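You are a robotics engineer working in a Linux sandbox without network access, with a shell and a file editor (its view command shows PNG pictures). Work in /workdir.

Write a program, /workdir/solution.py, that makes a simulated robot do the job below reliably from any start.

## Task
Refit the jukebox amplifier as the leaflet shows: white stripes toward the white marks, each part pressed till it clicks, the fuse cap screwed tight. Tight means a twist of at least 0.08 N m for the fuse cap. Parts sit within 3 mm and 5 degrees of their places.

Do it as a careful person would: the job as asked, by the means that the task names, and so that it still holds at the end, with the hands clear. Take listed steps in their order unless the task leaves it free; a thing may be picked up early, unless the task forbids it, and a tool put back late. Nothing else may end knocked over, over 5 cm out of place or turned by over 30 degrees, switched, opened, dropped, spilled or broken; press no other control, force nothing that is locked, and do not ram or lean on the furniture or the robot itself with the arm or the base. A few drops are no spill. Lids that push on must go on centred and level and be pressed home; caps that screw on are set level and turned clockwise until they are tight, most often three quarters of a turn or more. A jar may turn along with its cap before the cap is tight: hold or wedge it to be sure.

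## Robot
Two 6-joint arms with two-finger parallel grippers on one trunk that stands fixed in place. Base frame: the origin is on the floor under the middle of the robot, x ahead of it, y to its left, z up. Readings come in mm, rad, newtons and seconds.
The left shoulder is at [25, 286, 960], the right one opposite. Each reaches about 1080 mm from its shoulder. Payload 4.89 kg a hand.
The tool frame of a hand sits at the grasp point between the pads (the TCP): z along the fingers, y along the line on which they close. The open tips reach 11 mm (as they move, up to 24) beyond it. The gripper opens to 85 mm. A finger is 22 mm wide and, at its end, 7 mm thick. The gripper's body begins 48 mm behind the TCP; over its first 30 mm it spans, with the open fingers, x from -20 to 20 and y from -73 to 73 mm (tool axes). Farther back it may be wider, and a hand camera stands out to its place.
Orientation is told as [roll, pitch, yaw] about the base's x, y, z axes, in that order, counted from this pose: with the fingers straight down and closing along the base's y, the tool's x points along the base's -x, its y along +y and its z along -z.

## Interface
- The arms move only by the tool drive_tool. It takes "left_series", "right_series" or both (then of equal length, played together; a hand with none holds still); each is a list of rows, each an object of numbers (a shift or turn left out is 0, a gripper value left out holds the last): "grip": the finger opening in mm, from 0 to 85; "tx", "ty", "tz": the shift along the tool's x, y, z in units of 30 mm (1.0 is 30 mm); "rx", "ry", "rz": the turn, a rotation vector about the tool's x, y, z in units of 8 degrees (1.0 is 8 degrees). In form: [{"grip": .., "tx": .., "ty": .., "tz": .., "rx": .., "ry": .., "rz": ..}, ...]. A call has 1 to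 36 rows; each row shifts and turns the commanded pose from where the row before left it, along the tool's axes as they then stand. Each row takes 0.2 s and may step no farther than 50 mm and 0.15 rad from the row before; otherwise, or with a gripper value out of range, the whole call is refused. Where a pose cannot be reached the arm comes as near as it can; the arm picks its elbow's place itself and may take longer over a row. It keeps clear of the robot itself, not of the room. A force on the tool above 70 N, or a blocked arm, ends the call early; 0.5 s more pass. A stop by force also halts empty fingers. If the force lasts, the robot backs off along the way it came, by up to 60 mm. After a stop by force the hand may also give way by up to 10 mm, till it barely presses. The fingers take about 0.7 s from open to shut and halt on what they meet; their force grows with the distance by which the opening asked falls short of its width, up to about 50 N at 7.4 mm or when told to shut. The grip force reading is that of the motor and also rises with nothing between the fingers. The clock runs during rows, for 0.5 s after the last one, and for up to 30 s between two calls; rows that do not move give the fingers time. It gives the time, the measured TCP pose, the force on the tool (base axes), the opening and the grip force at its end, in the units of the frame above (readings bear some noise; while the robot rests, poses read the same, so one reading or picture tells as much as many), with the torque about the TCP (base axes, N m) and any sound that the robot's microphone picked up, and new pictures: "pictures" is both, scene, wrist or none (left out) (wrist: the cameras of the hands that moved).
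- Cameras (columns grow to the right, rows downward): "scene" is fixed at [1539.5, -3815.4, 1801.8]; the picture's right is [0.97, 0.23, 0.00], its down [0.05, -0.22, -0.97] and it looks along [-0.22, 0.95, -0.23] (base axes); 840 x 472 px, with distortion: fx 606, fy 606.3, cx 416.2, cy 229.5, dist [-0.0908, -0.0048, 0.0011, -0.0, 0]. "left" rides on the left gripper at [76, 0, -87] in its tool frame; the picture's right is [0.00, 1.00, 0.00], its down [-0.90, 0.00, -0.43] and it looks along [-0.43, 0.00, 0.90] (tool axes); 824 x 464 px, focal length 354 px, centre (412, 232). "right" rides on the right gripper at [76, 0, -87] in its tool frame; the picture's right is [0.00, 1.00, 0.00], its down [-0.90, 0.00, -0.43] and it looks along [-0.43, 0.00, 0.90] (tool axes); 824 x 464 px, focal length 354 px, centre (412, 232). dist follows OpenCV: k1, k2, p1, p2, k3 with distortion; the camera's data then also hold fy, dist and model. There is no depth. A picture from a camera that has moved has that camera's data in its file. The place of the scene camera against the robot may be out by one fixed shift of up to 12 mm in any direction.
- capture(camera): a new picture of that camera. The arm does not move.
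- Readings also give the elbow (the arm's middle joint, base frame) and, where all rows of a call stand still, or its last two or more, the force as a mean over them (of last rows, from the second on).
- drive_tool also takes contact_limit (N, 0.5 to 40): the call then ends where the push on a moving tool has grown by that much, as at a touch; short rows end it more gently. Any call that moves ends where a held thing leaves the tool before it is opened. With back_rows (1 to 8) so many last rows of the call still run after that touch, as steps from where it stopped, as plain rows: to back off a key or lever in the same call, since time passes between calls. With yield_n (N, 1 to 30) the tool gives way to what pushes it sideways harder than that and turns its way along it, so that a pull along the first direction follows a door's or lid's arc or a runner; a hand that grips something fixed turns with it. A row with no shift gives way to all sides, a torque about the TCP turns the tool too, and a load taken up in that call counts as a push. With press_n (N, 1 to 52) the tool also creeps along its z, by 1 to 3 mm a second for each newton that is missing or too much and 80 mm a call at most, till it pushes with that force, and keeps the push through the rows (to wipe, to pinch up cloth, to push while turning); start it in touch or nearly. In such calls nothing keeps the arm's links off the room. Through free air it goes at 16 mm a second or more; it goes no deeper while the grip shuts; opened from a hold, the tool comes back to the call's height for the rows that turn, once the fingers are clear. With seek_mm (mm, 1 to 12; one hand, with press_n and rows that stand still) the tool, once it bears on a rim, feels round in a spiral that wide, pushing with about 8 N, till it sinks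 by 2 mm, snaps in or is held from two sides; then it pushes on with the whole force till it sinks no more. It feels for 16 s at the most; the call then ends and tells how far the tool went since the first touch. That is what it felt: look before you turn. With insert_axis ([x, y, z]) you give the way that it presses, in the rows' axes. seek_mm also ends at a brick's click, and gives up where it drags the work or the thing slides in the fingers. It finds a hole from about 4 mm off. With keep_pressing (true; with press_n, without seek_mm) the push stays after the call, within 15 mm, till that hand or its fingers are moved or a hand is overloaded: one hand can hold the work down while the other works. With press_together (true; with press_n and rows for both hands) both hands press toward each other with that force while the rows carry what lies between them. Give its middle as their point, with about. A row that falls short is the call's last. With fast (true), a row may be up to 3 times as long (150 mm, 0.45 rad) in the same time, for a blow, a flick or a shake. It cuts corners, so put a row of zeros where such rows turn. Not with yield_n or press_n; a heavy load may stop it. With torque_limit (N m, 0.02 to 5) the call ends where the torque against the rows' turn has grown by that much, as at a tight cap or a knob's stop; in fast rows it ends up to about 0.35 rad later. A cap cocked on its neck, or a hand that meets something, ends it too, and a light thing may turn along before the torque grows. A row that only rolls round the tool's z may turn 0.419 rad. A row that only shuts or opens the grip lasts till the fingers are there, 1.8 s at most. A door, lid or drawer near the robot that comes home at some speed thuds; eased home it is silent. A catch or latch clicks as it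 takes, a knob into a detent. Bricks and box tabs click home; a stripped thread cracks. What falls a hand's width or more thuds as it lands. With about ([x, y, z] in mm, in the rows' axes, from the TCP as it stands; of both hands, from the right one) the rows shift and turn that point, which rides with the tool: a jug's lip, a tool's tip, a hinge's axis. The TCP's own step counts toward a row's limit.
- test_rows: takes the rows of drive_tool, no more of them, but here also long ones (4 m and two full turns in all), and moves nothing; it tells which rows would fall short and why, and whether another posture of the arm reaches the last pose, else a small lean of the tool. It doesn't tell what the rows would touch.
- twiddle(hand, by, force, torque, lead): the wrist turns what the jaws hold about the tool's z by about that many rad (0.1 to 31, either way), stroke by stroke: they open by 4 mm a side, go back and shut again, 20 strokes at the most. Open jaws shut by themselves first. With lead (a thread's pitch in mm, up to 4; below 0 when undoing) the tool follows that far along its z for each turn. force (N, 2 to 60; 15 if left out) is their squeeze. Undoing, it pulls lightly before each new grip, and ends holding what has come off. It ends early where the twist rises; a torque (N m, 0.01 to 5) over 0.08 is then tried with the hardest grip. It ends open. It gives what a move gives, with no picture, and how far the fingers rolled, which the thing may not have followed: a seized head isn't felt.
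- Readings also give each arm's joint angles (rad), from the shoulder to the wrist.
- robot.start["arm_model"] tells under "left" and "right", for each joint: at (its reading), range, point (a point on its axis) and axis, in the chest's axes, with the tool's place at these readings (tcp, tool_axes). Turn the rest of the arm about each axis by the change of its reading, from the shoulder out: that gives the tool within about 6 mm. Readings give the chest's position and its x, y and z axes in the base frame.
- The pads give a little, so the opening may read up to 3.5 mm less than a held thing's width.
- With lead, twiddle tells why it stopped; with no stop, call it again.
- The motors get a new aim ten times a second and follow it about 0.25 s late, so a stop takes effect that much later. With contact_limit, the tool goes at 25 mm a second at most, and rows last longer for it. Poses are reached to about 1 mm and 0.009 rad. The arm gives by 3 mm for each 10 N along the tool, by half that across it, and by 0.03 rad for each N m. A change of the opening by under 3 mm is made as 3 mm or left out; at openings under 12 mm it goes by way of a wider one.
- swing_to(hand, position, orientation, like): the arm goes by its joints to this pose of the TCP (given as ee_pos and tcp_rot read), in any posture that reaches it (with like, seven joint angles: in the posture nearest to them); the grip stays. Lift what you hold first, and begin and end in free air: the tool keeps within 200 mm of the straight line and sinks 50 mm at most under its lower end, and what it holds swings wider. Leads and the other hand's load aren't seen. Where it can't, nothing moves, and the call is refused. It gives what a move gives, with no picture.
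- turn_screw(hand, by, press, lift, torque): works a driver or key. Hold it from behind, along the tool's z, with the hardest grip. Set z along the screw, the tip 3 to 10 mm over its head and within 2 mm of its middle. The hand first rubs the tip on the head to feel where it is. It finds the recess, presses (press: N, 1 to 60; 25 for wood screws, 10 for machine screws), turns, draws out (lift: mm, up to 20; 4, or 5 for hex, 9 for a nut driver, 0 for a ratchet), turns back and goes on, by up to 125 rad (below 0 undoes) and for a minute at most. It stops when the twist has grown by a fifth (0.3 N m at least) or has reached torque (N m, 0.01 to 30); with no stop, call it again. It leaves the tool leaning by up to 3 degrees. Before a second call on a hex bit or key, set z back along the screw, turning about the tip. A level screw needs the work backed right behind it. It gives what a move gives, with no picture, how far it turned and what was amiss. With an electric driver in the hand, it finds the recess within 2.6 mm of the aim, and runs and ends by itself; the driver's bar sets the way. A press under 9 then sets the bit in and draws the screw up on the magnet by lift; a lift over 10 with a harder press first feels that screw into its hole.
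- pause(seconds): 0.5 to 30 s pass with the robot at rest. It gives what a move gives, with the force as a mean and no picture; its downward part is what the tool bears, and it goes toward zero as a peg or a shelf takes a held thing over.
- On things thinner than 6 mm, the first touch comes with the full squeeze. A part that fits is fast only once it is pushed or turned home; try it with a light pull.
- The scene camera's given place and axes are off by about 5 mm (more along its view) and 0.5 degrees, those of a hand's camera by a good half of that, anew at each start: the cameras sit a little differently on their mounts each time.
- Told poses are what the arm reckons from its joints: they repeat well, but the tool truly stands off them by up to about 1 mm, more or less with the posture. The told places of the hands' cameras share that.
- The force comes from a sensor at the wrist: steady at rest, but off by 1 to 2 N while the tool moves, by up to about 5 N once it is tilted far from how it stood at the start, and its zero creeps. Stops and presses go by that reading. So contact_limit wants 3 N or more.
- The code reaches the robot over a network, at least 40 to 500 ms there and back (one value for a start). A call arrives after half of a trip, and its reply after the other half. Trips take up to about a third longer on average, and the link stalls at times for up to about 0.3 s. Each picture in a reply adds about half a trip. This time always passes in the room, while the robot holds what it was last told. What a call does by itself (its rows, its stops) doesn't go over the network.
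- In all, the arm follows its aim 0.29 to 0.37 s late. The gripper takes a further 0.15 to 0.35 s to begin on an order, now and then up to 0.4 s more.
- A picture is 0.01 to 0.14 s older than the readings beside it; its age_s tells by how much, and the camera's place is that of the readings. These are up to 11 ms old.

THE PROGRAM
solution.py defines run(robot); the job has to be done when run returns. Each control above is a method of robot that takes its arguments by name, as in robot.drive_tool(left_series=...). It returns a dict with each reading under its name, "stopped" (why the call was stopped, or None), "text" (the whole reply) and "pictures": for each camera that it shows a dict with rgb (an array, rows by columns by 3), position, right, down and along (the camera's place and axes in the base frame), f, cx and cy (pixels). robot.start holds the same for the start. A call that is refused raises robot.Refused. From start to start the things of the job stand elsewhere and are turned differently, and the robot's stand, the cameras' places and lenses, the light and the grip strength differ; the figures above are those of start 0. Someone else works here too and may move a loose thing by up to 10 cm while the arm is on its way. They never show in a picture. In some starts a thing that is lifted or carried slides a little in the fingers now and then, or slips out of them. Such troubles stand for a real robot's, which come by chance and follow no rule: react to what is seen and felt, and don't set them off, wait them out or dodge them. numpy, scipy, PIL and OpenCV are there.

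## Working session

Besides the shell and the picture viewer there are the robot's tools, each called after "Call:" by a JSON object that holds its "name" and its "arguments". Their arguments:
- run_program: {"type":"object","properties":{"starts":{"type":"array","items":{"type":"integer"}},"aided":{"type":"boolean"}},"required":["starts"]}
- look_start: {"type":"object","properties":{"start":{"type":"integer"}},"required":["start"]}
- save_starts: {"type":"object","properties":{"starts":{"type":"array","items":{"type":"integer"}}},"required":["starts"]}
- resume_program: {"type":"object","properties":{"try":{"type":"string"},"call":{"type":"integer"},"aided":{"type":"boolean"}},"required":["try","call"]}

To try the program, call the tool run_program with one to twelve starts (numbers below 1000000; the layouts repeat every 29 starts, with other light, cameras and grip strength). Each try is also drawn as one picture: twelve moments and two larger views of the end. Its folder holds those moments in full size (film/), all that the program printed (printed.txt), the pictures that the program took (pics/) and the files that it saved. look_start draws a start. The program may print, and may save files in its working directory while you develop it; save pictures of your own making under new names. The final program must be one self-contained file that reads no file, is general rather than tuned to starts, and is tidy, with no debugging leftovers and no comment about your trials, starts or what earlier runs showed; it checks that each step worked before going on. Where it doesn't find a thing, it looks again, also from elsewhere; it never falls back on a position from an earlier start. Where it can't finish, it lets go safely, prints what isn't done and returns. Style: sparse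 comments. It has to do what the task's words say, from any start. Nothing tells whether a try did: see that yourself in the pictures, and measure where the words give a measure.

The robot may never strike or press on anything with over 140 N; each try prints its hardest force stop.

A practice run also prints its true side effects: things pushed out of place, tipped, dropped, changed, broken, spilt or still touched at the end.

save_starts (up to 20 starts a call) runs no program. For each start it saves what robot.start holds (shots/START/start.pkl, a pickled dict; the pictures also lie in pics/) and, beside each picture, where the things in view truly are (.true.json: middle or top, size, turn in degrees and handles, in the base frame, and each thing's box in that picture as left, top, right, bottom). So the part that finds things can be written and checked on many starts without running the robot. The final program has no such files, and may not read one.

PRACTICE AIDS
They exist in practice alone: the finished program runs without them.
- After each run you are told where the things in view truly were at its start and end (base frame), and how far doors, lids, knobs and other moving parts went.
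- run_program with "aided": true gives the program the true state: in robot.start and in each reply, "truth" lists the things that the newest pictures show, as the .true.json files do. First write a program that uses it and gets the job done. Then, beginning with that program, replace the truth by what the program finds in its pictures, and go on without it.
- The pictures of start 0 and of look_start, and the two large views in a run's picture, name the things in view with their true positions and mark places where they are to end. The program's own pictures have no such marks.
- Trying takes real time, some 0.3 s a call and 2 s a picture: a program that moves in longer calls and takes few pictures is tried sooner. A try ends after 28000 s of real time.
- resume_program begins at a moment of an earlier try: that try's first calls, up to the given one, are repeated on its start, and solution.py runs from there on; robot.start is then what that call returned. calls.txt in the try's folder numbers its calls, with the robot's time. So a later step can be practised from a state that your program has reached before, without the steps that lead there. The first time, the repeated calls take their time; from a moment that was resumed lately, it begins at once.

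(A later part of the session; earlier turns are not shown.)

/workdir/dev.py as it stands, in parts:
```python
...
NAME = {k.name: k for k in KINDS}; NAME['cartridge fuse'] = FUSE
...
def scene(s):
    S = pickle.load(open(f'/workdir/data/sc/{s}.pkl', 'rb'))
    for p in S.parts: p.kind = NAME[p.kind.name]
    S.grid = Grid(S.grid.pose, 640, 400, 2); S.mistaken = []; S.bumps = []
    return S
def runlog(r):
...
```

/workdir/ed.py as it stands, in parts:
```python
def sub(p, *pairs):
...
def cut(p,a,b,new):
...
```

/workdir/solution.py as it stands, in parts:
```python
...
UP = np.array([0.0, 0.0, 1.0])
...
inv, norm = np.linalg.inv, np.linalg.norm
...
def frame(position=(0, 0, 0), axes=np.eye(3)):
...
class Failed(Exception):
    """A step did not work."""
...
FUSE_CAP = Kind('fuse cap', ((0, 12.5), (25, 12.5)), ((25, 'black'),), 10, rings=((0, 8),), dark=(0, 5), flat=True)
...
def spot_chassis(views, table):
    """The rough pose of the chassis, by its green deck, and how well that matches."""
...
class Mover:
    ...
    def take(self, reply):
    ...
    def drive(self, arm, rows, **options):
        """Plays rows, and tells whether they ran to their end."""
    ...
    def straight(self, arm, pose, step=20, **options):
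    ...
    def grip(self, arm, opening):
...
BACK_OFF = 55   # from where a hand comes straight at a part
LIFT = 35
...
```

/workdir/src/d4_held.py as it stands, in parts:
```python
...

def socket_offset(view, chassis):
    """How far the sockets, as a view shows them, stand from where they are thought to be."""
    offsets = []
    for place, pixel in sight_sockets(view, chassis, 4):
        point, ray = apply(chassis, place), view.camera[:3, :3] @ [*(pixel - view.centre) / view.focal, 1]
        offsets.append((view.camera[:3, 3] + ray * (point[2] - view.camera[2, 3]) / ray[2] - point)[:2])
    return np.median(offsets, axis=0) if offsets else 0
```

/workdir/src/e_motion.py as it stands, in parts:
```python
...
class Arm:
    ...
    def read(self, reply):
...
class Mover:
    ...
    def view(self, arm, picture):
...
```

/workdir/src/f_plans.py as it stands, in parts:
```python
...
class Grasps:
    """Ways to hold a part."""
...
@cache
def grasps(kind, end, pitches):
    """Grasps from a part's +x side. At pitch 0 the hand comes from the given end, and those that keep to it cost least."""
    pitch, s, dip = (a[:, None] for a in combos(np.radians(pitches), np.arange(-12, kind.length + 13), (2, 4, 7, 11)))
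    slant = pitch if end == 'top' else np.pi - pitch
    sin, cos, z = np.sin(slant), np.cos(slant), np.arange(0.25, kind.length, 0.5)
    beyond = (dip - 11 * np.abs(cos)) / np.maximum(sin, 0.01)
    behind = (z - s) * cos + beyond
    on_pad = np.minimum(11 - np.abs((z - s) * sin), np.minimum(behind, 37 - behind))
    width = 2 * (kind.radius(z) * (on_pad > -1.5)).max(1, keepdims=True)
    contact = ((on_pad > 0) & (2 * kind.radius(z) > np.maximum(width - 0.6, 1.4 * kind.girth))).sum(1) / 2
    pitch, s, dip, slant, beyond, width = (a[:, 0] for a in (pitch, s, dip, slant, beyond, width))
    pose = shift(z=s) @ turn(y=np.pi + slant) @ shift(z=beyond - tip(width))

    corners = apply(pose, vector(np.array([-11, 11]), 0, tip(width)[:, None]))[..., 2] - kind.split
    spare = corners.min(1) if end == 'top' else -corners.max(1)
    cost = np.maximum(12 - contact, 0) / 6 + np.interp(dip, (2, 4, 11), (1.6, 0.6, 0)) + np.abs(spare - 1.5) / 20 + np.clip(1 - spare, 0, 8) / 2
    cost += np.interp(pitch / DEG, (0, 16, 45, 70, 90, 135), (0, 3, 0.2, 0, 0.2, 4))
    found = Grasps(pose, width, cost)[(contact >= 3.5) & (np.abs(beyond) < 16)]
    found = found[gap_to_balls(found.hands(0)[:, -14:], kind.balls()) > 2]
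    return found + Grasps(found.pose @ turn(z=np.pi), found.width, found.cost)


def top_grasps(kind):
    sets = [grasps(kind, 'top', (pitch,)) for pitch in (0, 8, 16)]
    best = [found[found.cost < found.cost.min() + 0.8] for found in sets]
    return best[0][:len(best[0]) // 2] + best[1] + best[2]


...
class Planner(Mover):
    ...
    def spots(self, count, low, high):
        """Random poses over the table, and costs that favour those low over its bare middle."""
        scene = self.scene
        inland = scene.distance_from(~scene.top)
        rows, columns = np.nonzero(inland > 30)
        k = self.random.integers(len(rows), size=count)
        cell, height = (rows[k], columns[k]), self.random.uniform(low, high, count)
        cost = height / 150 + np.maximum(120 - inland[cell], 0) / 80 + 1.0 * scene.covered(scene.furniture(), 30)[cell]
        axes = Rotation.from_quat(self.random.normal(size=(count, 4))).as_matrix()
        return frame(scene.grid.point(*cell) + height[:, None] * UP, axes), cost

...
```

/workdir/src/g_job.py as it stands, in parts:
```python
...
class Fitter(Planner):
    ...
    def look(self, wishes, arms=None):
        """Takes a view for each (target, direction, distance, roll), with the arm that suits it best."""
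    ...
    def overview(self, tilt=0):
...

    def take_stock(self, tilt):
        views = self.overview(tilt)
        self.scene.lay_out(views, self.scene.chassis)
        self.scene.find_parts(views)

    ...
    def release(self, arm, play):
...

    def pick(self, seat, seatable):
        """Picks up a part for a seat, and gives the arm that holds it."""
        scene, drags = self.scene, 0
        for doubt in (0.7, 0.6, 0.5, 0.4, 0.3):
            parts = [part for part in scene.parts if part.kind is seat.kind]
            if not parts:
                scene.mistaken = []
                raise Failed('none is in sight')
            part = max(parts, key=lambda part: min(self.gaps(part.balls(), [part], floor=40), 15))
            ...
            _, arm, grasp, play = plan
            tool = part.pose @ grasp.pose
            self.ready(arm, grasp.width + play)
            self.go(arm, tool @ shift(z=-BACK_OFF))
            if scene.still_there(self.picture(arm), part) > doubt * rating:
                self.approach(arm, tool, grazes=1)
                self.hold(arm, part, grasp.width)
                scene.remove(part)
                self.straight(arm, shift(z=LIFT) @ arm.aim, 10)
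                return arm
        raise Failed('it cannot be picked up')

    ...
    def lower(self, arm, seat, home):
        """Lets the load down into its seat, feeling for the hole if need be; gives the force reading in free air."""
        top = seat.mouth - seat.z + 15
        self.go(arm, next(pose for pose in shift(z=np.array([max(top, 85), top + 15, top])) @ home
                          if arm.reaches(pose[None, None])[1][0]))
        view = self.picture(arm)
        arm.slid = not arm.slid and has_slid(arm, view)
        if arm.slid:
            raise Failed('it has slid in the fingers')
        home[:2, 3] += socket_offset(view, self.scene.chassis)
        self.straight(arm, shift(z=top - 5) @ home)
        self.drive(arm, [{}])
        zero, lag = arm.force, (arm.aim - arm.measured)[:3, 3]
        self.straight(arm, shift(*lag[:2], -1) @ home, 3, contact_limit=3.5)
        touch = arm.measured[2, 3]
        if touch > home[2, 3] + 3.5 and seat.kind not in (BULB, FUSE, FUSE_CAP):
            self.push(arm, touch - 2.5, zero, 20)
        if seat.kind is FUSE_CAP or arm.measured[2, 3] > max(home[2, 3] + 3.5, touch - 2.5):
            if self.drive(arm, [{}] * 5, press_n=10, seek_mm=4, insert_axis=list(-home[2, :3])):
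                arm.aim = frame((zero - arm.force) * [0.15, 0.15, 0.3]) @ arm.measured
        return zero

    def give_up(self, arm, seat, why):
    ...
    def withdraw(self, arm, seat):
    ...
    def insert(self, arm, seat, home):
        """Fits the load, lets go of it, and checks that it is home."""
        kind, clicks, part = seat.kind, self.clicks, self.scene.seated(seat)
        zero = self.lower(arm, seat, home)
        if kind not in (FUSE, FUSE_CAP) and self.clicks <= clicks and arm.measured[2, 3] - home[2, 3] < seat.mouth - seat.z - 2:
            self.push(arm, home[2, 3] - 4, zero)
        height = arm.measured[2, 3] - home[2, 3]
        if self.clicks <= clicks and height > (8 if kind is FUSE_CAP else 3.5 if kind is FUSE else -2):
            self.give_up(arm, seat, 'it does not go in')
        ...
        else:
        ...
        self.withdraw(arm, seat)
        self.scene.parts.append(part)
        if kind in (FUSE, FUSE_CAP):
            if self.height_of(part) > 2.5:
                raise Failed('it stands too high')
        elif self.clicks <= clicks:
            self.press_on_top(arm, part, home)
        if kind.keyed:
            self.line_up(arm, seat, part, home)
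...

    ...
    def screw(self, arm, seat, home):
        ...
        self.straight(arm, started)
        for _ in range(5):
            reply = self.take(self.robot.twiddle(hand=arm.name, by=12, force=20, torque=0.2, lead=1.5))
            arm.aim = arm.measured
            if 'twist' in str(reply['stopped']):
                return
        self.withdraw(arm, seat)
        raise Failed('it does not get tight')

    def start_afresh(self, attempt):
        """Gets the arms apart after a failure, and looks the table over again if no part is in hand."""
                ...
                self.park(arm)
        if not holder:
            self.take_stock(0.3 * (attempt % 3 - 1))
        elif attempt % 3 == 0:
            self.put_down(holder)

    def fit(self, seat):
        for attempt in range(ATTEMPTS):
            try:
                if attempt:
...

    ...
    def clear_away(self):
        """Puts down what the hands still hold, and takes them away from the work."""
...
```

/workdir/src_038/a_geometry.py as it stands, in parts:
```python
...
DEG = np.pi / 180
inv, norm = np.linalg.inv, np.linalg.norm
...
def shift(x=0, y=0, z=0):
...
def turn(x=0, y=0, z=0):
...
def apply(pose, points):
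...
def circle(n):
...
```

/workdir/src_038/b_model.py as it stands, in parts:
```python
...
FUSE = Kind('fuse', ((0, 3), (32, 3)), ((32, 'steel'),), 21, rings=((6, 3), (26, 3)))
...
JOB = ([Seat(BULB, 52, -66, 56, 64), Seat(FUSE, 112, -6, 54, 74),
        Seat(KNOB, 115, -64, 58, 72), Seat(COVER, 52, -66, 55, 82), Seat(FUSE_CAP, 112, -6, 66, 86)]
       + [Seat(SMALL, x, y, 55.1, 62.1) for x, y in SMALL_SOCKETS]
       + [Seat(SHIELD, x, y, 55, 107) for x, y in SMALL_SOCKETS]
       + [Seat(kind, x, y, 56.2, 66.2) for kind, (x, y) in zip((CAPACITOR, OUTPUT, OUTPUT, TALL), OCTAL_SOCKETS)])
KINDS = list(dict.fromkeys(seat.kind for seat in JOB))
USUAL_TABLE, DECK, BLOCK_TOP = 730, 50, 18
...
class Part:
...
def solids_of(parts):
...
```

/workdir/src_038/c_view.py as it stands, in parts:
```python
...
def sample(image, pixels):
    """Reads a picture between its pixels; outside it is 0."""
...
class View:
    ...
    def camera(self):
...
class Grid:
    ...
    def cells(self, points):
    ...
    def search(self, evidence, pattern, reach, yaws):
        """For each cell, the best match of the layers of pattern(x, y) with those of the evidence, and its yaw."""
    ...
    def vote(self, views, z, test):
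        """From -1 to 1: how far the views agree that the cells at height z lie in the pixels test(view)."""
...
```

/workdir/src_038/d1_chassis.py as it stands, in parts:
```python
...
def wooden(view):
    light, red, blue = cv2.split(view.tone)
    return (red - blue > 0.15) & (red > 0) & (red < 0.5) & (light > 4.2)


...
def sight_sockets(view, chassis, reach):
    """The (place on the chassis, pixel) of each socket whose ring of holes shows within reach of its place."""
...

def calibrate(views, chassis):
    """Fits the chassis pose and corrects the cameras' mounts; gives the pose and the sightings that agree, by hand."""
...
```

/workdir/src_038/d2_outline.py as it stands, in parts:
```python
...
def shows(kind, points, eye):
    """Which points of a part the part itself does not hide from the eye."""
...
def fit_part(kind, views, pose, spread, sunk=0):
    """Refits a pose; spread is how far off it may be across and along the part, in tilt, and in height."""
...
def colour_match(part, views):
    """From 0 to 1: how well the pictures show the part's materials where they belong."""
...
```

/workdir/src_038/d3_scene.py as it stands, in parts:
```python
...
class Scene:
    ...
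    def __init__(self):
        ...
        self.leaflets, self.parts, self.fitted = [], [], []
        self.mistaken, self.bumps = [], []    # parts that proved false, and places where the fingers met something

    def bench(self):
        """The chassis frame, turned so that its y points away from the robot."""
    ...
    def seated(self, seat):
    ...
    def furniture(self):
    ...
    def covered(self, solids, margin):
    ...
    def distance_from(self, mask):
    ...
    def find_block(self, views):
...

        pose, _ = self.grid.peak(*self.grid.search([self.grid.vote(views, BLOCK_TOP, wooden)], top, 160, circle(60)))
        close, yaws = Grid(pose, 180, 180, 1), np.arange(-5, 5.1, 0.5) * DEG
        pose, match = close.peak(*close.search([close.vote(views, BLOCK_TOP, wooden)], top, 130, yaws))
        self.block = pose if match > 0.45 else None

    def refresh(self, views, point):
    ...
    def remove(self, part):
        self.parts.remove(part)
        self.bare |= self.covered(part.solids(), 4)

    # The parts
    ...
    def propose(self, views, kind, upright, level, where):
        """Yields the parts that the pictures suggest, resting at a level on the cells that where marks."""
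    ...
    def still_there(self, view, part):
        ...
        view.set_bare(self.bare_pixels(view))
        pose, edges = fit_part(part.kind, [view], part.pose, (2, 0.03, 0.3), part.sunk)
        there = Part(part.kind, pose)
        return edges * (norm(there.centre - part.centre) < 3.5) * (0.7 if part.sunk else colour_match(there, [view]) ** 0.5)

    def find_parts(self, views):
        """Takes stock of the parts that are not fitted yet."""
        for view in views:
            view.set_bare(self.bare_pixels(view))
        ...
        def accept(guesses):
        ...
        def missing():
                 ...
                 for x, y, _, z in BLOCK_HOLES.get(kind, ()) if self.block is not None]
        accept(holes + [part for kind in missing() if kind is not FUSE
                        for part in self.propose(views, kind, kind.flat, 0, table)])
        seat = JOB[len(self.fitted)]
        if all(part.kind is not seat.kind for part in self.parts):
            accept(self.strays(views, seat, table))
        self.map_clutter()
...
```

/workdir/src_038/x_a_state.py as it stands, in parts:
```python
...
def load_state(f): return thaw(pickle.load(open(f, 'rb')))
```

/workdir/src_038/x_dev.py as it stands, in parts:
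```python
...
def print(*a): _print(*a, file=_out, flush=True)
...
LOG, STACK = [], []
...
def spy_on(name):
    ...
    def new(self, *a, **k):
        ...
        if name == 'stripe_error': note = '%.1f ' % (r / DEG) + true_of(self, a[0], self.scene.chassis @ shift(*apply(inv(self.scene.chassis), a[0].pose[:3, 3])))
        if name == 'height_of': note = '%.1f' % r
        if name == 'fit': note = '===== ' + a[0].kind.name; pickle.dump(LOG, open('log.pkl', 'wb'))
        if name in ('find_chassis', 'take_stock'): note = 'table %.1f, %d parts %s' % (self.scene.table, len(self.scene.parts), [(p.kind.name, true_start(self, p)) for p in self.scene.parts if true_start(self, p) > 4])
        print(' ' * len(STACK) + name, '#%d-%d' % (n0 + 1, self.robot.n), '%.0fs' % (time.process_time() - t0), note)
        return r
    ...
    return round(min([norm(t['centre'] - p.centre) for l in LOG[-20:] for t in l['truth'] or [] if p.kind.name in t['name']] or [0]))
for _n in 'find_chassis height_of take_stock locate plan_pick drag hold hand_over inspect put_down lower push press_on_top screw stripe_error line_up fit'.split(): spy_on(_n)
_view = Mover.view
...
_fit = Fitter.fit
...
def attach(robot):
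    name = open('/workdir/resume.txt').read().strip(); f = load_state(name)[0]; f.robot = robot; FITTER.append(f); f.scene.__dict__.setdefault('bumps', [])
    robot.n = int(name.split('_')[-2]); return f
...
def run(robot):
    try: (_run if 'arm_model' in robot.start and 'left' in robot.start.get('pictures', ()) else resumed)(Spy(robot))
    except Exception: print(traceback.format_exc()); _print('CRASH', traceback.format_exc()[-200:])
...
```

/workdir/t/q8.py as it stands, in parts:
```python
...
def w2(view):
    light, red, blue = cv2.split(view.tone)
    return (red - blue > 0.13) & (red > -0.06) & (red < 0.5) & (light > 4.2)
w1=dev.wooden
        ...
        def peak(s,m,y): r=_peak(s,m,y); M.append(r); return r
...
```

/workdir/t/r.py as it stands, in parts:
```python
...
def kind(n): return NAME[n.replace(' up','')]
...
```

```bash
cd /workdir && grep -h "plan_pick.* c " runs/03[89]*/trace.txt | awk '{print $9,$7,$8}' | sort | uniq -c | sort -k2,2 -k3,3 -k1,1nr | awk '{printf "%s:%s/%s x%s  ", $2,$3,$4,$1; if(NR%8==0) print ""}'; echo; sed -n 20,78p src/b_model.py; cat > t/q9.py <<'E'
from dev import *
import dev,inspect
src=open('src/f_plans.py').read(); i=src.index('@cache\ndef grasps'); j=src.index('def top_grasps')
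code=src[i:j].replace('found = Grasps(pose, width, cost)[','INFO[:]=[pitch/DEG,s,dip,contact,spare,cost,(contact >= 3.5) & (np.abs(beyond) < 16)]\n    found = Grasps(pose, width, cost)[').replace('@cache','')
INFO=[]; exec(code)
for k in KINDS:
    for p in (45,90,120):
        grasps(k,'foot',(p,)); P,s,dip,c,sp,cost,ok=INFO
        out=[]
        for extra in (0,.7):
            cc=np.where(ok,cost+extra*np.maximum(8-c,0),99); b=cc.argmin(); out.append('s%d dip%d contact %.1f spare %.1f cost %.1f'%(s[b],dip[b],c[b],sp[b],cc[b]))
        print(k.name,p,' | '.join(out))
E
./py t/q9.py
```

```text
w10:p105/s2 x1  w10:p45/s6 x1  w10:p90/s2 x17  w10:p90/s-0 x1  w10:p90/s1 x1  w10:p90/s3 x1  w21:p105/s14 x28  w21:p105/s0 x1  
w21:p105/s10 x1  w21:p105/s11 x1  w21:p105/s12 x1  w21:p105/s15 x1  w21:p105/s19 x1  w21:p105/s36 x1  w21:p105/s4 x1  w21:p105/s8 x1  
w21:p120/s13 x1  w21:p120/s15 x1  w21:p60/s15 x4  w21:p75/s14 x2  w21:p75/s11 x1  w21:p75/s16 x1  w21:p90/s13 x4  w21:p90/s14 x4  
w21:p90/s7 x1  w22:p105/s3 x13  w22:p90/s2 x5  w22:p90/s14 x1  w25:p0/s11 x25  w25:p0/s12 x2  w25:p0/s15 x1  w26:p90/s13 x1  
w28:p105/s18 x57  w28:p105/s3 x1  w28:p120/s-5 x1  w28:p120/s19 x1  w28:p90/s17 x8  w28:p90/s18 x8  w30:p0/s4 x16  w30:p0/s5 x2  
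w30:p0/s55 x1  w30:p0/s6 x1  w30:p105/s42 x4  w30:p120/s44 x1  w30:p75/s42 x1  w30:p90/s41 x22  w30:p90/s42 x1  w32:p105/s14 x1  
w32:p105/s17 x1  w32:p120/s14 x1  w32:p120/s22 x1  w32:p135/s30 x2  w32:p90/s23 x8  w32:p90/s11 x1  w32:p90/s16 x1  w32:p90/s18 x1  
w33:p105/s25 x6  w34:p105/s36 x9  w34:p120/s37 x2  w34:p135/s38 x1  w34:p75/s34 x1  w42:p0/s57 x1  w52:p90/s26 x1  w6:p0/s22 x18  
w6:p8/s24 x1  
    def girth(self):
        return max(r for _, r in self.profile)

    @property
    def pins(self):
        end, material = self.zones[0]
        return end if material == 'pins' else 0

    def zone(self, z):
        return np.searchsorted([end for end, _ in self.zones[:-1]], z)

    def radius(self, z):
        return np.interp(z, *np.transpose(self.profile))

    def width(self, low, high):
        return 2 * self.radius(np.linspace(low, high, 30)).max()

    @cached_property
    def drums(self):
        """The (z from, z to, radius) of cylinders that hold it."""
        cuts = [0] + [end for end, _ in self.zones]
        return [(low, high, self.width(low + 0.01, high - 0.01) / 2) for low, high in zip(cuts, cuts[1:])]

    def balls(self):
        z = np.linspace(0, self.length, int(self.length / 4) + 1)
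        r = np.minimum(self.radius(z), np.minimum(z, self.length - z) + 0.3 * self.radius(z))
        return np.column_stack([0 * z, 0 * z, z, r])


OCTAL = ((0, 9.5), (10, 9.5), (10, 16), (28, 16))
BULB = Kind('pilot bulb', ((0, 3), (7, 3), (7, 5), (22, 5), (26, 3)), ((7, 'brass'), (26, 'cream')), 14)
FUSE = Kind('fuse', ((0, 3), (32, 3)), ((32, 'steel'),), 21, rings=((6, 3), (26, 3)))
KNOB = Kind('volume knob', ((0, 15), (20, 15)), ((20, 'cream'),), 3, dark=(0, 2), flat=True)
COVER = Kind('lamp cover', ((0, 11), (30, 11), (35, 9), (37, 4)), ((37, 'red'),), 15)
FUSE_CAP = Kind('fuse cap', ((0, 12.5), (25, 12.5)), ((25, 'black'),), 10, rings=((0, 8),), dark=(0, 5), flat=True)
SMALL = Kind('small valve', ((0, 6.4), (7, 6.4), (7, 10.3), (44.5, 10.3), (50.3, 6), (52, 1)),
             ((7, 'pins'), (52, 'glass')), 26, rings=((15.5, 7.9), (39, 7.9), (44.5, 10.2)))
SHIELD = Kind('valve shield', ((0, 13.75), (58.5, 13.75), (60, 12.25)), ((60, 'metal'),), 30,
              rings=((0, 12.1), (58.5, 13.75), (60, 4.9)), dark=(0, 8.5))
CAPACITOR = Kind('capacitor', OCTAL + ((28, 17), (76.5, 17), (78, 15.5)),
                 ((10, 'pins'), (28, 'black'), (78, 'blue')), 48, rings=((78, 14),), keyed=True)
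OUTPUT = Kind('output valve', OCTAL + ((28, 15), (77, 15), (85, 11.5), (88, 3)),
              ((10, 'pins'), (28, 'black'), (88, 'glass')), 54, keyed=True)
TALL = Kind('tall valve', OCTAL + ((28, 15), (65, 21), (72, 21), (88, 14), (98, 13.7), (104, 8), (106, 2)),
            ((10, 'pins'), (28, 'brown'), (106, 'glass')), 56, keyed=True)


@dataclass(frozen=True)
class Seat:
    """A place in the chassis frame: x along it, y to its back, z up from the table."""
    kind: Kind
    x: float
    y: float
    z: float        # of the part's foot when it is home
    mouth: float    # the highest that the foot can touch anything

    def pose(self):
        return shift(self.x, self.y, self.z) @ turn(z=-90 * DEG)

pilot bulb 45 s4 dip11 contact 3.5 spare -1.0 cost 2.7 | s8 dip11 contact 7.5 spare -5.0 cost 4.6
pilot bulb 90 s2 dip11 contact 6.0 spare 1.0 cost 1.2 | s4 dip11 contact 8.0 spare -1.0 cost 2.0
pilot bulb 120 s6 dip11 contact 11.5 spare 1.6 cost 2.8 | s6 dip11 contact 11.5 spare 1.6 cost 2.8
fuse 45 s8 dip11 contact 14.5 spare 2.0 cost 0.2 | s8 dip11 contact 14.5 spare 2.0 cost 0.2
fuse 90 s8 dip11 contact 19.0 spare 2.0 cost 0.2 | s8 dip11 contact 19.0 spare 2.0 cost 0.2
fuse 120 s13 dip11 contact 25.0 spare 1.6 cost 2.7 | s13 dip11 contact 25.0 spare 1.6 cost 2.7
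volume knob 45 s-3 dip11 contact 3.5 spare -5.0 cost 4.9 | s6 dip11 contact 12.5 spare -14.0 cost 5.0
volume knob 90 s-7 dip11 contact 4.0 spare -1.0 cost 2.7 | s-3 dip11 contact 8.0 spare -5.0 cost 4.2
volume knob 120 s-5 dip11 contact 7.5 spare 1.6 cost 3.5 | s-4 dip11 contact 8.5 spare 0.6 cost 3.5
lamp cover 45 s3 dip11 contact 9.5 spare 1.0 cost 0.6 | s3 dip11 contact 9.5 spare 1.0 cost 0.6
lamp cover 90 s3 dip11 contact 14.0 spare 1.0 cost 0.2 | s3 dip11 contact 14.0 spare 1.0 cost 0.2
lamp cover 120 s7 dip11 contact 19.5 spare 1.6 cost 2.7 | s7 dip11 contact 19.5 spare 1.6 cost 2.7
fuse cap 45 s-2 dip11 contact 4.5 spare 1.0 cost 1.5 | s1 dip11 contact 7.5 spare -2.0 cost 3.0
fuse cap 90 s-2 dip11 contact 9.0 spare 1.0 cost 0.7 | s-2 dip11 contact 9.0 spare 1.0 cost 0.7
fuse cap 120 s2 dip11 contact 14.5 spare 1.6 cost 2.7 | s2 dip11 contact 14.5 spare 1.6 cost 2.7
small valve 45 s13 dip11 contact 12.5 spare 2.0 cost 0.2 | s13 dip11 contact 12.5 spare 2.0 cost 0.2
small valve 90 s13 dip11 contact 17.0 spare 2.0 cost 0.2 | s13 dip11 contact 17.0 spare 2.0 cost 0.2
small valve 120 s18 dip11 contact 23.5 spare 1.6 cost 2.7 | s18 dip11 contact 23.5 spare 1.6 cost 2.7
valve shield 45 s17 dip11 contact 22.0 spare 2.0 cost 0.2 | s17 dip11 contact 22.0 spare 2.0 cost 0.2
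valve shield 90 s17 dip11 contact 22.0 spare 2.0 cost 0.2 | s17 dip11 contact 22.0 spare 2.0 cost 0.2
valve shield 120 s22 dip11 contact 25.0 spare 1.6 cost 2.7 | s22 dip11 contact 25.0 spare 1.6 cost 2.7
capacitor 45 s35 dip11 contact 13.5 spare 2.0 cost 0.2 | s35 dip11 contact 13.5 spare 2.0 cost 0.2
capacitor 90 s36 dip11 contact 19.0 spare 1.0 cost 0.2 | s36 dip11 contact 19.0 spare 1.0 cost 0.2
capacitor 120 s40 dip11 contact 24.5 spare 1.6 cost 2.7 | s40 dip11 contact 24.5 spare 1.6 cost 2.7
output valve 45 s46 dip7 contact 14.0 spare 1.0 cost 0.6 | s46 dip7 contact 14.0 spare 1.0 cost 0.6
output valve 90 s42 dip11 contact 22.0 spare 1.0 cost 0.2 | s42 dip11 contact 22.0 spare 1.0 cost 0.2
output valve 120 s46 dip11 contact 25.0 spare 1.6 cost 2.7 | s46 dip11 contact 25.0 spare 1.6 cost 2.7
tall valve 45 s27 dip11 contact 16.5 spare 18.0 cost 1.0 | s27 dip11 contact 16.5 spare 18.0 cost 1.0
tall valve 90 s23 dip11 contact 16.5 spare 22.0 cost 1.2 | s23 dip11 contact 16.5 spare 22.0 cost 1.2
tall valve 120 s21 dip11 contact 18.0 spare 28.6 cost 4.1 | s21 dip11 contact 18.0 spare 28.6 cost 4.1
```

```bash
cd /workdir && cp -r src src_039 && cat > e1.py <<'E'
from ed import *
sub('d1_chassis.py',('(red - blue > 0.15) & (red > 0) & (red < 0.5)','(red - blue > 0.13) & (red > -0.06) & (red < 0.5)'),
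('''def calibrate(views, chassis):''','''def sockets_seen(view, chassis, reach):
    """The same, with the point where each one truly stands in place of its pixel."""
    eye = view.camera[:3, 3]
    for place, pixel in sight_sockets(view, chassis, reach):
        ray = view.camera[:3, :3] @ [*(pixel - view.centre) / view.focal, 1]
        yield place, eye + ray * (apply(chassis, place)[2] - eye[2]) / ray[2]


def socket_offset(view, chassis):
    """How far the sockets, as a view shows them, stand from where they are thought to be."""
    offsets = [(point - apply(chassis, place))[:2] for place, point in sockets_seen(view, chassis, 4)]
    return np.median(offsets, axis=0) if offsets else 0


def refit_chassis(views, chassis):
    """The pose of a chassis that may have slid a little, by its empty sockets; None if none shows."""
    seen = [pair for view in views for pair in sockets_seen(view, chassis, 13)]
    if not seen:
        return None
    places, points = map(np.array, zip(*seen))

    def pose(x):
        return chassis @ shift(x[0], x[1]) @ turn(z=x[2] / 100)

    fit = least_squares(lambda x: np.r_[np.ravel(apply(pose(x), places) - points), x / 5], np.zeros(3), loss='soft_l1')
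    return pose(fit.x) if norm(fit.x) > 1.5 else chassis


def calibrate(views, chassis):'''))
cut('d4_held.py','def socket_offset',None,'')
sub('d3_scene.py',
('''        pose, _ = self.grid.peak(*self.grid.search([self.grid.vote(views, BLOCK_TOP, wooden)], top, 160, circle(60)))
''','''        match, yaw = self.grid.search([self.grid.vote(views, BLOCK_TOP, wooden)], top, 160, circle(60))
        pose, _ = self.grid.peak(np.where(self.top, match, -np.inf), yaw)
'''),
('''        self.block = pose if match > 0.45 else None
''','''        if match > 0.45:
            self.block = pose
'''),
('''        pose, edges = fit_part(part.kind, [view], part.pose, (2, 0.03, 0.3), part.sunk)
        there = Part(part.kind, pose)
        return edges * (norm(there.centre - part.centre) < 3.5) * (0.7 if part.sunk else colour_match(there, [view]) ** 0.5)
''','''        pose, edges = fit_part(part.kind, [view], part.pose, (0.8, 0.012, 0.3), part.sunk)
        return edges * (0.7 if part.sunk else colour_match(Part(part.kind, pose), [view]) ** 0.5)
'''),
('''    def find_parts(self, views):
        """Takes stock of the parts that are not fitted yet."""
''','''    def find_parts(self, views, astray=False):
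        """Takes stock of the parts that are not fitted yet; astray, if the next one may be in an odd place."""
'''),
('''        accept(holes + [part for kind in missing() if kind is not FUSE
                        for part in self.propose(views, kind, kind.flat, 0, table)])
        seat = JOB[len(self.fitted)]
        if all(part.kind is not seat.kind for part in self.parts):
''','''        for guesses in (holes, []):
            accept(guesses + [part for kind in missing() if kind is not FUSE
                              for part in self.propose(views, kind, kind.flat, 0, table)])
            table &= ~self.covered(solids_of(self.parts), 2)
        seat = JOB[len(self.fitted)]
        if astray and all(part.kind is not seat.kind for part in self.parts):
'''))
sub('f_plans.py',
('''    cost += np.interp(pitch / DEG''','''    cost += 0.7 * np.maximum(min(kind.length / 5, 10) - contact, 0)
    cost += np.interp(pitch / DEG'''),
('''cost = height / 150 + np.maximum(120 - inland[cell], 0) / 80 + 1.0 * scene.covered(scene.furniture(), 30)[cell]''',
 '''cost = height / 100 + np.maximum(200 - inland[cell], 0) / 50 + 1.0 * scene.covered(scene.furniture(), 30)[cell]'''))
E
python3 e1.py; tail -12 src/d4_held.py; cat t/a.py; cat > t/q10.py <<'E'
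from dev import *
# where hand-overs and showings took place
for d in sorted(glob.glob('runs/039*'))[:6]:
    d,L=runlog(os.path.basename(d)); S=load_state(sorted(glob.glob(d+'/state_*_fit.pkl'))[0])[0].scene; inl=S.distance_from(~S.top); o={}
    for l in L:
        if l['tag'][-1:] in (('hand_over',),('inspect',)) and len(l['loads'])==1:
            h,(k,p,w)=list(l['loads'].items())[0]; c=Part(NAME[k],l['view']['tools'][h]@p).centre
            o.setdefault(l['tag'][-1],{})[l['seat']]=(round(float(sample(inl,S.grid.cells(c[None]))[0])),round(c[2]-730))
    print(d[-2:],'max',inl.max()); [print('  ',k,list(v.values())) for k,v in o.items()]
E
./py t/q10.py
```

```text
    return (angles[rise] + angles[fall]) / 2 if shown else None


def seated_stripe(part, view):
    """The same for a part in its socket."""
    x, y, z = unit(apply(inv(part.pose), view.camera[:3, 3]) - [16, 0, 19])
    if z > np.cos(15 * DEG) or abs(np.arctan2(y, x)) > 55 * DEG:
        return None
    offset, _ = fit_outline(part.kind, [view], lambda x, _: shift(*x) @ part.pose, [0.6, 0.6, 0.5])
    return centre_stripe(view, shift(*offset) @ part.pose)


from dev import *
import resource
GT=pickle.load(open('data/gt.pkl','rb')); os.makedirs('data/sc',exist_ok=True)
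for s in map(int,sys.argv[1:]):
    V,T,C=data(s,True); V=[v for t,v in V if t!='calib']; t0=time.time()
    S=Scene(); S.lay_out(V,C); t1=time.time(); found=set(); S.find_parts(V); bad=[]; e=0
    for p in S.parts:
        g=[i for i,g in enumerate(GT[s]) if NAME[g[0]] is p.kind and norm(np.array(g[4]['centre'])-p.centre)<8]; found|=set(g)
        if not g: bad.append((p.kind.name,p.centre.round()))
        else: e=max(e,norm(np.array(GT[s][g[0]][4]['centre'])-p.centre))
    print(s,'%.0f+%.0f s, %d MB, err %.1f'%(t1-t0,time.time()-t1,resource.getrusage(0).ru_maxrss/1000,e),[(g[0],g[4]['tilt']) for i,g in enumerate(GT[s]) if i not in found],bad)
    pickle.dump(S,open(f'data/sc/{s}.pkl','wb'))
45 max 332.09637
   hand_over [(130, 66), (111, 114), (103, 83), (128, 109), (99, 94), (120, 52), (158, 82), (171, 74), (142, 75), (125, 128), (136, 131), (148, 150)]
   inspect [(119, 131), (180, 136), (96, 121), (121, 141), (176, 117), (184, 130), (90, 127), (128, 117), (145, 130), (144, 135), (111, 109), (160, 94), (125, 95), (159, 151), (200, 185)]
46 max 330.38766
   hand_over [(150, 70), (155, 113), (176, 77), (161, 111), (123, 101), (141, 74), (151, 76), (134, 100)]
   inspect [(189, 107), (194, 98), (181, 111), (190, 127), (203, 104), (136, 118), (175, 115), (91, 124), (165, 106), (135, 124)]
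47 max 327.98172
   hand_over [(145, 83), (134, 98), (142, 128), (115, 78), (120, 105), (142, 67), (135, 159), (181, 82), (136, 57), (142, 112), (169, 74), (125, 112)]
   inspect [(212, 143), (131, 105), (137, 120), (101, 146), (133, 128), (114, 105), (95, 119), (122, 115), (144, 128), (143, 148), (190, 137), (171, 158), (128, 183), (100, 114), (124, 128)]
50 max 330.0
   hand_over [(184, 67), (108, 102), (108, 63), (182, 108), (180, 110), (154, 66), (186, 64), (198, 161), (142, 103), (130, 60), (196, 56), (121, 141)]
   inspect [(104, 138), (213, 135), (208, 124), (134, 150), (123, 104), (99, 120), (118, 152), (125, 139), (163, 128), (159, 131), (161, 116), (132, 119), (207, 145), (159, 119), (103, 105)]
51 max 328.0
   hand_over [(120, 57), (165, 101), (191, 88), (130, 82), (166, 84), (123, 59), (172, 121), (116, 50), (90, 118), (176, 122), (126, 168), (138, 104)]
   inspect [(132, 110), (89, 134), (131, 109), (98, 102), (129, 105), (207, 140), (205, 149), (163, 153), (152, 129), (215, 110), (172, 159), (171, 130), (116, 153), (150, 91), (142, 138)]
55 max 324.05554
   hand_over [(135, 71), (167, 132), (106, 82), (129, 72), (125, 68), (156, 83), (150, 122), (142, 64), (184, 83), (148, 77), (158, 78), (182, 108)]
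   inspect [(128, 122), (157, 112), (175, 119), (170, 113), (102, 108), (127, 104), (145, 150), (156, 145), (145, 106), (150, 125), (160, 109), (165, 156), (146, 101), (167, 137), (145, 99)]
```

```bash
cd /workdir && cat > e1.py <<'E'
from ed import *
sub('d3_scene.py',
('''    def find_parts(self, views, astray=False):
        """Takes stock of the parts that are not fitted yet; astray, if the next one may be in an odd place."""
''','''    def find_parts(self, views):
        """Takes stock of the parts that are not fitted yet."""
'''),('if astray and all','if self.astray and all'),
('''        self.mistaken, self.bumps = [], []    # parts that proved false, and places where the fingers met something
''','''        self.mistaken, self.bumps = [], []    # parts that proved false, and places where the fingers met something
        self.astray = False     # whether the next part may have been left in its seat or dropped
'''),
('''        self.parts.remove(part)
        self.bare |=''','''        self.parts.remove(part)
        self.astray = True
        self.bare |='''))
sub('g_job.py',
('''    def take_stock(self, tilt):''','''    def follow_chassis(self):
        """Looks whether the chassis has slid or been moved."""
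        scene = self.scene
        wishes = [(apply(scene.chassis, [x, y, 60]), -UP, 220, None) for x, y in ((-65, -40), (0, 20))]
        views = self.look(wishes, [arm for arm in self.arms if not arm.load])
        chassis = refit_chassis(views, scene.chassis)
        if chassis is None and not any(arm.load for arm in self.arms):
            views += self.overview()
            chassis = refit_chassis(views, spot_chassis(views, scene.table)[0])
        if chassis is not None:
            scene.chassis = chassis

    def take_stock(self, tilt):'''),
('''    def pick(self, seat, seatable):''','''    def twist(self, arm, **options):
        """Turns a cap stroke by stroke, and tells whether the twist rose."""
        reply = self.take(self.robot.twiddle(hand=arm.name, force=20, **options))
        arm.aim = arm.measured
        return 'twist' in str(reply['stopped'])

    def lift(self, arm, part, seat):
        """Lifts what the hand has taken. A part that sits badly in its seat is pulled or screwed off."""
        height, pull = LIFT, 12
        if norm(part.centre - self.scene.seated(seat).centre) < 10:
            height = max(LIFT, seat.mouth - seat.z + 15)
            if seat.kind is FUSE_CAP:
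                self.twist(arm, by=-30, torque=0.6, lead=-1.5)
                self.grip(arm, 0)
            else:
                pull = 38
        above = shift(z=height) @ arm.aim
        if not any(self.straight(arm, above, 4, contact_limit=pull) for _ in range(2)):
            self.release(arm, 10)
            self.straight(arm, arm.aim @ shift(z=-BACK_OFF))
            raise Failed('it does not come free')

    def pick(self, seat, seatable):'''),
('''                self.straight(arm, shift(z=LIFT) @ arm.aim, 10)
                return arm''','''                self.lift(arm, part, seat)
                return arm'''),
('''        """Lets the load down into its seat, feeling for the hole if need be; gives the force reading in free air."""''',
 '''        """Lets the load down into its seat; gives the force reading in free air, and whether it had to feel round."""'''),
('''        if seat.kind is FUSE_CAP or arm.measured[2, 3] > max(home[2, 3] + 3.5, touch - 2.5):
            if self.drive(arm, [{}] * 5, press_n=10, seek_mm=4, insert_axis=list(-home[2, :3])):
                arm.aim = frame((zero - arm.force) * [0.15, 0.15, 0.3]) @ arm.measured
        return zero
''','''        on_rim = seat.kind is FUSE_CAP or arm.measured[2, 3] > max(home[2, 3] + 3.5, touch - 2.5)
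        if on_rim and self.drive(arm, [{}] * 5, press_n=10, seek_mm=4, insert_axis=list(-home[2, :3])):
            arm.aim = frame((zero - arm.force) * [0.15, 0.15, 0.3]) @ arm.measured
        return zero, on_rim
'''),
('''        zero = self.lower(arm, seat, home)
''','''        zero, felt_round = self.lower(arm, seat, home)
'''),
('''        self.scene.parts.append(part)
        if kind in (FUSE, FUSE_CAP):
''','''        self.scene.parts.append(part)
        if felt_round:
            self.follow_chassis()
            slide = self.scene.seated(seat).pose @ inv(part.pose)
            part.pose, home = slide @ part.pose, slide @ home
        if kind in (FUSE, FUSE_CAP):
'''),
('''        for _ in range(5):
            reply = self.take(self.robot.twiddle(hand=arm.name, by=12, force=20, torque=0.2, lead=1.5))
            arm.aim = arm.measured
            if 'twist' in str(reply['stopped']):
                return
        self.withdraw(arm, seat)
        raise Failed('it does not get tight')
''','''        if not any(self.twist(arm, by=12, torque=0.2, lead=1.5) for _ in range(5)):
            self.withdraw(arm, seat)
            raise Failed('it does not get tight')
'''),
('''        if not holder:
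            self.take_stock(0.3 * (attempt % 3 - 1))
''','''        self.follow_chassis()
        if not holder:
            self.scene.astray |= attempt > 2
            self.take_stock(0.3 * (attempt % 3 - 1))
'''),
('''    def fit(self, seat):
''','''    def fit(self, seat):
        self.scene.astray = False
'''))
sub('x_dev.py',("'find_chassis height_of","'follow_chassis lift find_chassis height_of"),
("        if name == 'height_of'","""        if name == 'follow_chassis': C = self.scene.chassis; note = '%s %.1f true %s' % (C[:3, 3], np.arctan2(C[1, 0], C[0, 0]) / DEG, [(t['centre'], t['yaw']) for t in self.robot.truth or [] if 'chassis' in t['name']])
        if name == 'height_of'"""),
("        print(' ' * len(STACK) + name","        if name != 'lift': print(' ' * len(STACK) + name"),
("f.scene.__dict__.setdefault('bumps', [])","f.scene.__dict__.setdefault('astray', False)"))
E
python3 e1.py; sed -i 's/S.bumps = \[\]/S.bumps = []; S.astray = False/' dev.py; cat exp.sh; cat > exp/cap2.py <<'E'
def resumed(robot):
    f = attach(robot); robot.n = 270; f.take(robot.pause(seconds=0.5))
    for a in f.arms: a.aim = a.measured
    f.scene.astray = True; f.start_afresh(1); f.fit(JOB[4]); f.fit(JOB[5]); f.clear_away()
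E
echo /workdir/runs/039_start62/state_0225_fit.pkl > resume.txt; bash exp.sh cap2; tail -5 solution.py
```

```text
cd /workdir; cat src/[a-x]*_*.py exp/base.py exp/$1.py > solution.py; python -m py_compile solution.py
    _print('fitted', len(FITTER[0].scene.fitted)); print('cpu %.0f' % time.process_time(), 'clock', FITTER[0].robot.last.get('clock'))
def resumed(robot):
    f = attach(robot); robot.n = 270; f.take(robot.pause(seconds=0.5))
    for a in f.arms: a.aim = a.measured
    f.scene.astray = True; f.start_afresh(1); f.fit(JOB[4]); f.fit(JOB[5]); f.clear_away()
```

Call:
{"name": "resume_program", "arguments": {"try": "039_start62", "call": 270, "aided": true}}

```text
start 62: the program crashed; ended at 686 s after 0 calls; force stops 0; side effects: none; picture: runs/040_start62/film.png
truly, at the start (base frame, mm): amplifier chassis middle [750.0, 117.0, 787.0], turned 133.0 degrees; cartridge fuse middle [793.0, -194.0, 750.0], turned -45.0 degrees; small valve middle [960.0, -72.0, 740.0], turned 162.0 degrees; valve shield middle [502.0, 139.0, 744.0], turned 48.0 degrees; small valve middle [616.0, -124.0, 740.0], turned 113.0 degrees; valve shield middle [560.0, 255.0, 744.0], turned -96.0 degrees; small valve middle [678.0, -214.0, 740.0], turned -4.0 degrees; valve shield middle [469.0, 277.0, 744.0], turned 116.0 degrees; capacitor middle [736.0, -205.0, 747.0], turned 7.0 degrees; tall valve middle [659.0, -90.0, 750.0], turned 178.0 degrees; output valve middle [901.0, -57.0, 746.0], turned 37.0 degrees; output valve middle [632.0, 26.0, 746.0], turned 171.0 degrees; fuse cap middle [501.0, -48.0, 742.0], turned 166.0 degrees; pilot bulb middle [560.0, -29.0, 735.0], turned 58.0 degrees; volume knob middle [570.0, 97.0, 740.0], turned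 -29.0 degrees; amplifier leaflet middle [925.0, 254.0, 863.0], turned -45.0 degrees
truly, at the end (base frame, mm): amplifier chassis middle [748.0, 116.0, 787.0], turned 134.0 degrees; valve shield middle [502.0, 139.0, 744.0], turned 48.0 degrees; small valve middle [616.0, -124.0, 740.0], turned 113.0 degrees; valve shield middle [560.0, 255.0, 744.0], turned -96.0 degrees; small valve middle [678.0, -214.0, 740.0], turned -4.0 degrees; valve shield middle [469.0, 277.0, 744.0], turned 116.0 degrees; capacitor middle [736.0, -205.0, 747.0], turned 7.0 degrees; tall valve middle [659.0, -90.0, 750.0], turned 178.0 degrees; output valve middle [901.0, -57.0, 746.0], turned 37.0 degrees; output valve middle [632.0, 26.0, 746.0], turned 171.0 degrees; fuse cap middle [674.0, 200.0, 809.0], turned 37.0 degrees; lamp cover middle [759.0, 199.0, 804.0], turned -27.0 degrees; volume knob middle [713.0, 243.0, 798.0], turned 110.0 degrees; amplifier leaflet middle [925.0, 254.0, 863.0], turned -45.0 degrees
CRASH e 1156, in __init__
    self.mount, self.cast = np.zeros(6), colour_cast(start['pictures'][name]['rgb'])
                                                     ~~~~~~~~~~~~~~~~~^^^^^^
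KeyError: 'right'

Traceback (most recent call last):
  File "solution.py", line 2279, in run
    _print('fitted', len(FITTER[0].scene.fitted)); print('cpu %.0f' % time.process_time(), 'clock', FITTER[0].robot.last.get('clock'))
                         ~~~~~~^^^
IndexError: list index out of range
```

```bash
cd /workdir && sed -i "s/'arm_model' in robot.start and 'left' in robot.start.get('pictures', ())/'arm_model' in robot.start and {'left', 'right'} <= set(robot.start.get('pictures', ()))/" src/x_dev.py && bash exp.sh cap2
```

```text
(no output)
```

Call:
{"name": "resume_program", "arguments": {"try": "039_start62", "call": 270, "aided": true}}

```text
start 62: the program ran to its end; ended at 1264 s after 173 calls; force stops 0; side effects: none; picture: runs/041_start62/film.png
truly, at the start (base frame, mm): amplifier chassis middle [750.0, 117.0, 787.0], turned 133.0 degrees; cartridge fuse middle [793.0, -194.0, 750.0], turned -45.0 degrees; small valve middle [960.0, -72.0, 740.0], turned 162.0 degrees; valve shield middle [502.0, 139.0, 744.0], turned 48.0 degrees; small valve middle [616.0, -124.0, 740.0], turned 113.0 degrees; valve shield middle [560.0, 255.0, 744.0], turned -96.0 degrees; small valve middle [678.0, -214.0, 740.0], turned -4.0 degrees; valve shield middle [469.0, 277.0, 744.0], turned 116.0 degrees; capacitor middle [736.0, -205.0, 747.0], turned 7.0 degrees; tall valve middle [659.0, -90.0, 750.0], turned 178.0 degrees; output valve middle [901.0, -57.0, 746.0], turned 37.0 degrees; output valve middle [632.0, 26.0, 746.0], turned 171.0 degrees; fuse cap middle [501.0, -48.0, 742.0], turned 166.0 degrees; pilot bulb middle [560.0, -29.0, 735.0], turned 58.0 degrees; volume knob middle [570.0, 97.0, 740.0], turned -29.0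 degrees; amplifier leaflet middle [925.0, 254.0, 863.0], turned -45.0 degrees
truly, at the end (base frame, mm): amplifier chassis middle [748.0, 116.0, 787.0], turned 134.0 degrees; valve shield middle [502.0, 139.0, 744.0], turned 48.0 degrees; small valve middle [616.0, -124.0, 740.0], turned 113.0 degrees; small valve middle [878.0, 75.0, 811.0], turned 31.0 degrees; valve shield middle [469.0, 277.0, 744.0], turned 116.0 degrees; capacitor middle [736.0, -205.0, 747.0], turned 7.0 degrees; tall valve middle [659.0, -90.0, 750.0], turned 178.0 degrees; output valve middle [901.0, -57.0, 746.0], turned 37.0 degrees; output valve middle [632.0, 26.0, 746.0], turned 171.0 degrees; lamp cover middle [759.0, 199.0, 804.0], turned -27.0 degrees; volume knob middle [713.0, 243.0, 798.0], turned 110.0 degrees
fitted 6
```

```bash
cd /workdir && cut -c1-230 $(ls -d runs/*_start62 | tail -1)/trace.txt
```

```text
   #271 r {'seconds': 0.5} z 1109.7 F [-0.5, -0.6, 0.3] w 35.9   None
follow_chassis #276-282 0s [748.2 115.9 730.6] 134.4 true [([748.0, 116.0, 787.0], 134.0)]
take_stock #283-301 26s table 730.6, 11 parts [('valve shield', 6), ('valve shield', 6)]
 locate #302-309 0s 0.51 err [ 0.5  1.1 -0.2] tilt 1/0 yaw 44/37.0
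 plan_pick #310-309 1s c 0.1 left p0 s11 w25 play 16
    still 0.64 err [ 0.5  1.1 -0.2] tilt 1/0 yaw 44/37.0
 hold #314-314 0s left w 24.9 foot [-0.9  0.  35.6] axis [  0.3  -0.  -57.3]
   #315 l {'hand': 'left', 'force': 20, 'by': -30, 'torque': 0.6, 'lead': -1.5} z 835.0 F [0.0, -0.9, 0.7] w 37.6   None
   #317 l {'contact_limit': 12} z 835.1 F [0.1, -1.2, 0.6] w 24.9   stopped in row 3 (left hand): the force on the tool changed by as much as was asked; the commanded pose now lies on the row's line, as far along as the tool got
   #318 l {'contact_limit': 12} z 835.1 F [-0.3, -0.8, 1.0] w 24.9    the force on the tool changed by as much as 
fuse cap: it does not come free
 follow_chassis #322-326 0s [748.2 115.9 730.6] 134.4 true [([748.0, 116.0, 787.0], 134.0)]
 take_stock #327-344 27s table 730.6, 11 parts [('valve shield', 5), ('valve shield', 6)]
 locate #345-352 0s 0.52 err [-0.2  0.2 -0.5] tilt 1/0 yaw 44/135.0
 plan_pick #353-352 1s c 0.1 left p0 s11 w25 play 16
    still 0.65 err [-0.2  0.2 -0.5] tilt 1/0 yaw 44/135.0
 hold #357-357 0s left w 24.9 foot [-0.5  0.  34.5] axis [  0.1  -0.  -57.3]
   #358 l {'hand': 'left', 'force': 20, 'by': -30, 'torque': 0.6, 'lead': -1.5} z 839.7 F [-0.6, -1.7, 0.1] w 24.9   it has come off its thread and is still held
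    fit_held 0.71 moved [ 0.3 -0.  -1.5] err [0.3 0.6 0.8] tilt 50/50 yaw 6/-90.0
 inspect #361-374 1s left w 24.9 foot [-0.1 -0.  33. ] axis [ -0.6  -0.1 -57.3]
    sockets [0.  0.5] err [-0.1  1.   0.5] tilt 0/1 yaw 79/-10.0
   #379 l {'contact_limit': 3.5} z 834.6 F [-0.2, -1.5, 2.1] w 24.9    the force on the tool changed by as much as 
   #380 l {'press_n': 10, 'seek_mm': 4} z 834.6 F [0.0, -1.8, 2.5] w 24.9  [0.0, -0.1, 0.0] stopped in row 5 (left hand): it sank and bears again, or is held from two sides; the commanded pose is now the measured one
 lower #375-380 0s z 5.0 F [ 0.  -1.8  2.5]
   #381 l {'press_n': 5, 'torque_limit': 0.2} z 833.5 F [-1.9, -0.5, 5.8] w 24.9   None
   #382 l {'contact_limit': 10} z 833.5 F [-1.5, -0.6, -0.1] w 24.9    the force on the tool changed by as much as 
   #385 l {'hand': 'left', 'force': 20, 'by': 12, 'torque': 0.2, 'lead': 1.5} z 830.9 F [-0.4, -1.6, 0.7] w 37.6   None
   #386 l {'hand': 'left', 'force': 20, 'by': 12, 'torque': 0.2, 'lead': 1.5} z 830.4 F [-0.4, -1.7, 0.7] w 37.6   the twist at the wrist rose to the torque asked for
 screw #381-386 0s 
 follow_chassis #388-392 0s [748.2 115.9 730.6] 134.4 true [([748.0, 116.0, 787.0], 134.0)]
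 height_of #393-396 0s -1.6
fit #302-396 32s ===== fuse cap
 locate #397-401 1s 0.44 err [-0.4  0.1  2.2] tilt 93/90 yaw -4/-4.0
 plan_pick #402-401 6s c 0.2 right p105 s14 w21 play 16
    still 0.44 err [-0.4  0.1  2.2] tilt 93/90 yaw -4/-4.0
 hold #406-406 0s right w 20.7 foot [-9.8  0.  13.3] axis [55.4 -0.  14.7]
    fit_held 0.54 moved [0.6 0.2 1.1] err [0.1 0.1 1.9] tilt 55/51 yaw 105/-73.0
  hold #418-418 0s left w 20.7 foot [-0.7 -0.  52.9] axis [  0.3   0.  -57.3]
 hand_over #408-420 1s 
    fit_held 0.47 moved [-0.1 -0.1  0.6] err [-0.4  0.9  0.9] tilt 60/59 yaw 134/-44.0
 inspect #421-429 1s left w 20.3 foot [-1.  -0.1 53.5] axis [  0.8   0.1 -57.3]
    sockets [0.3 0.2] err [0.3 0.9 0.1] tilt 0/1 yaw -151/30.0
   #434 l {'contact_limit': 3.5} z 840.6 F [0.4, -1.5, 1.7] w 20.3    the force on the tool changed by as much as 
 lower #430-434 0s z 1.4 F [ 0.4 -1.5  1.7]
   #437 l {} z 839.4 F [-7.0, 1.1, 24.8] w 20.3 snap  None
 push #435-440 0s z 0.2 F [ 1.7 -0.8  6.9]
fit #397-442 10s ===== small valve
cpu 71 clock 1263.8
```

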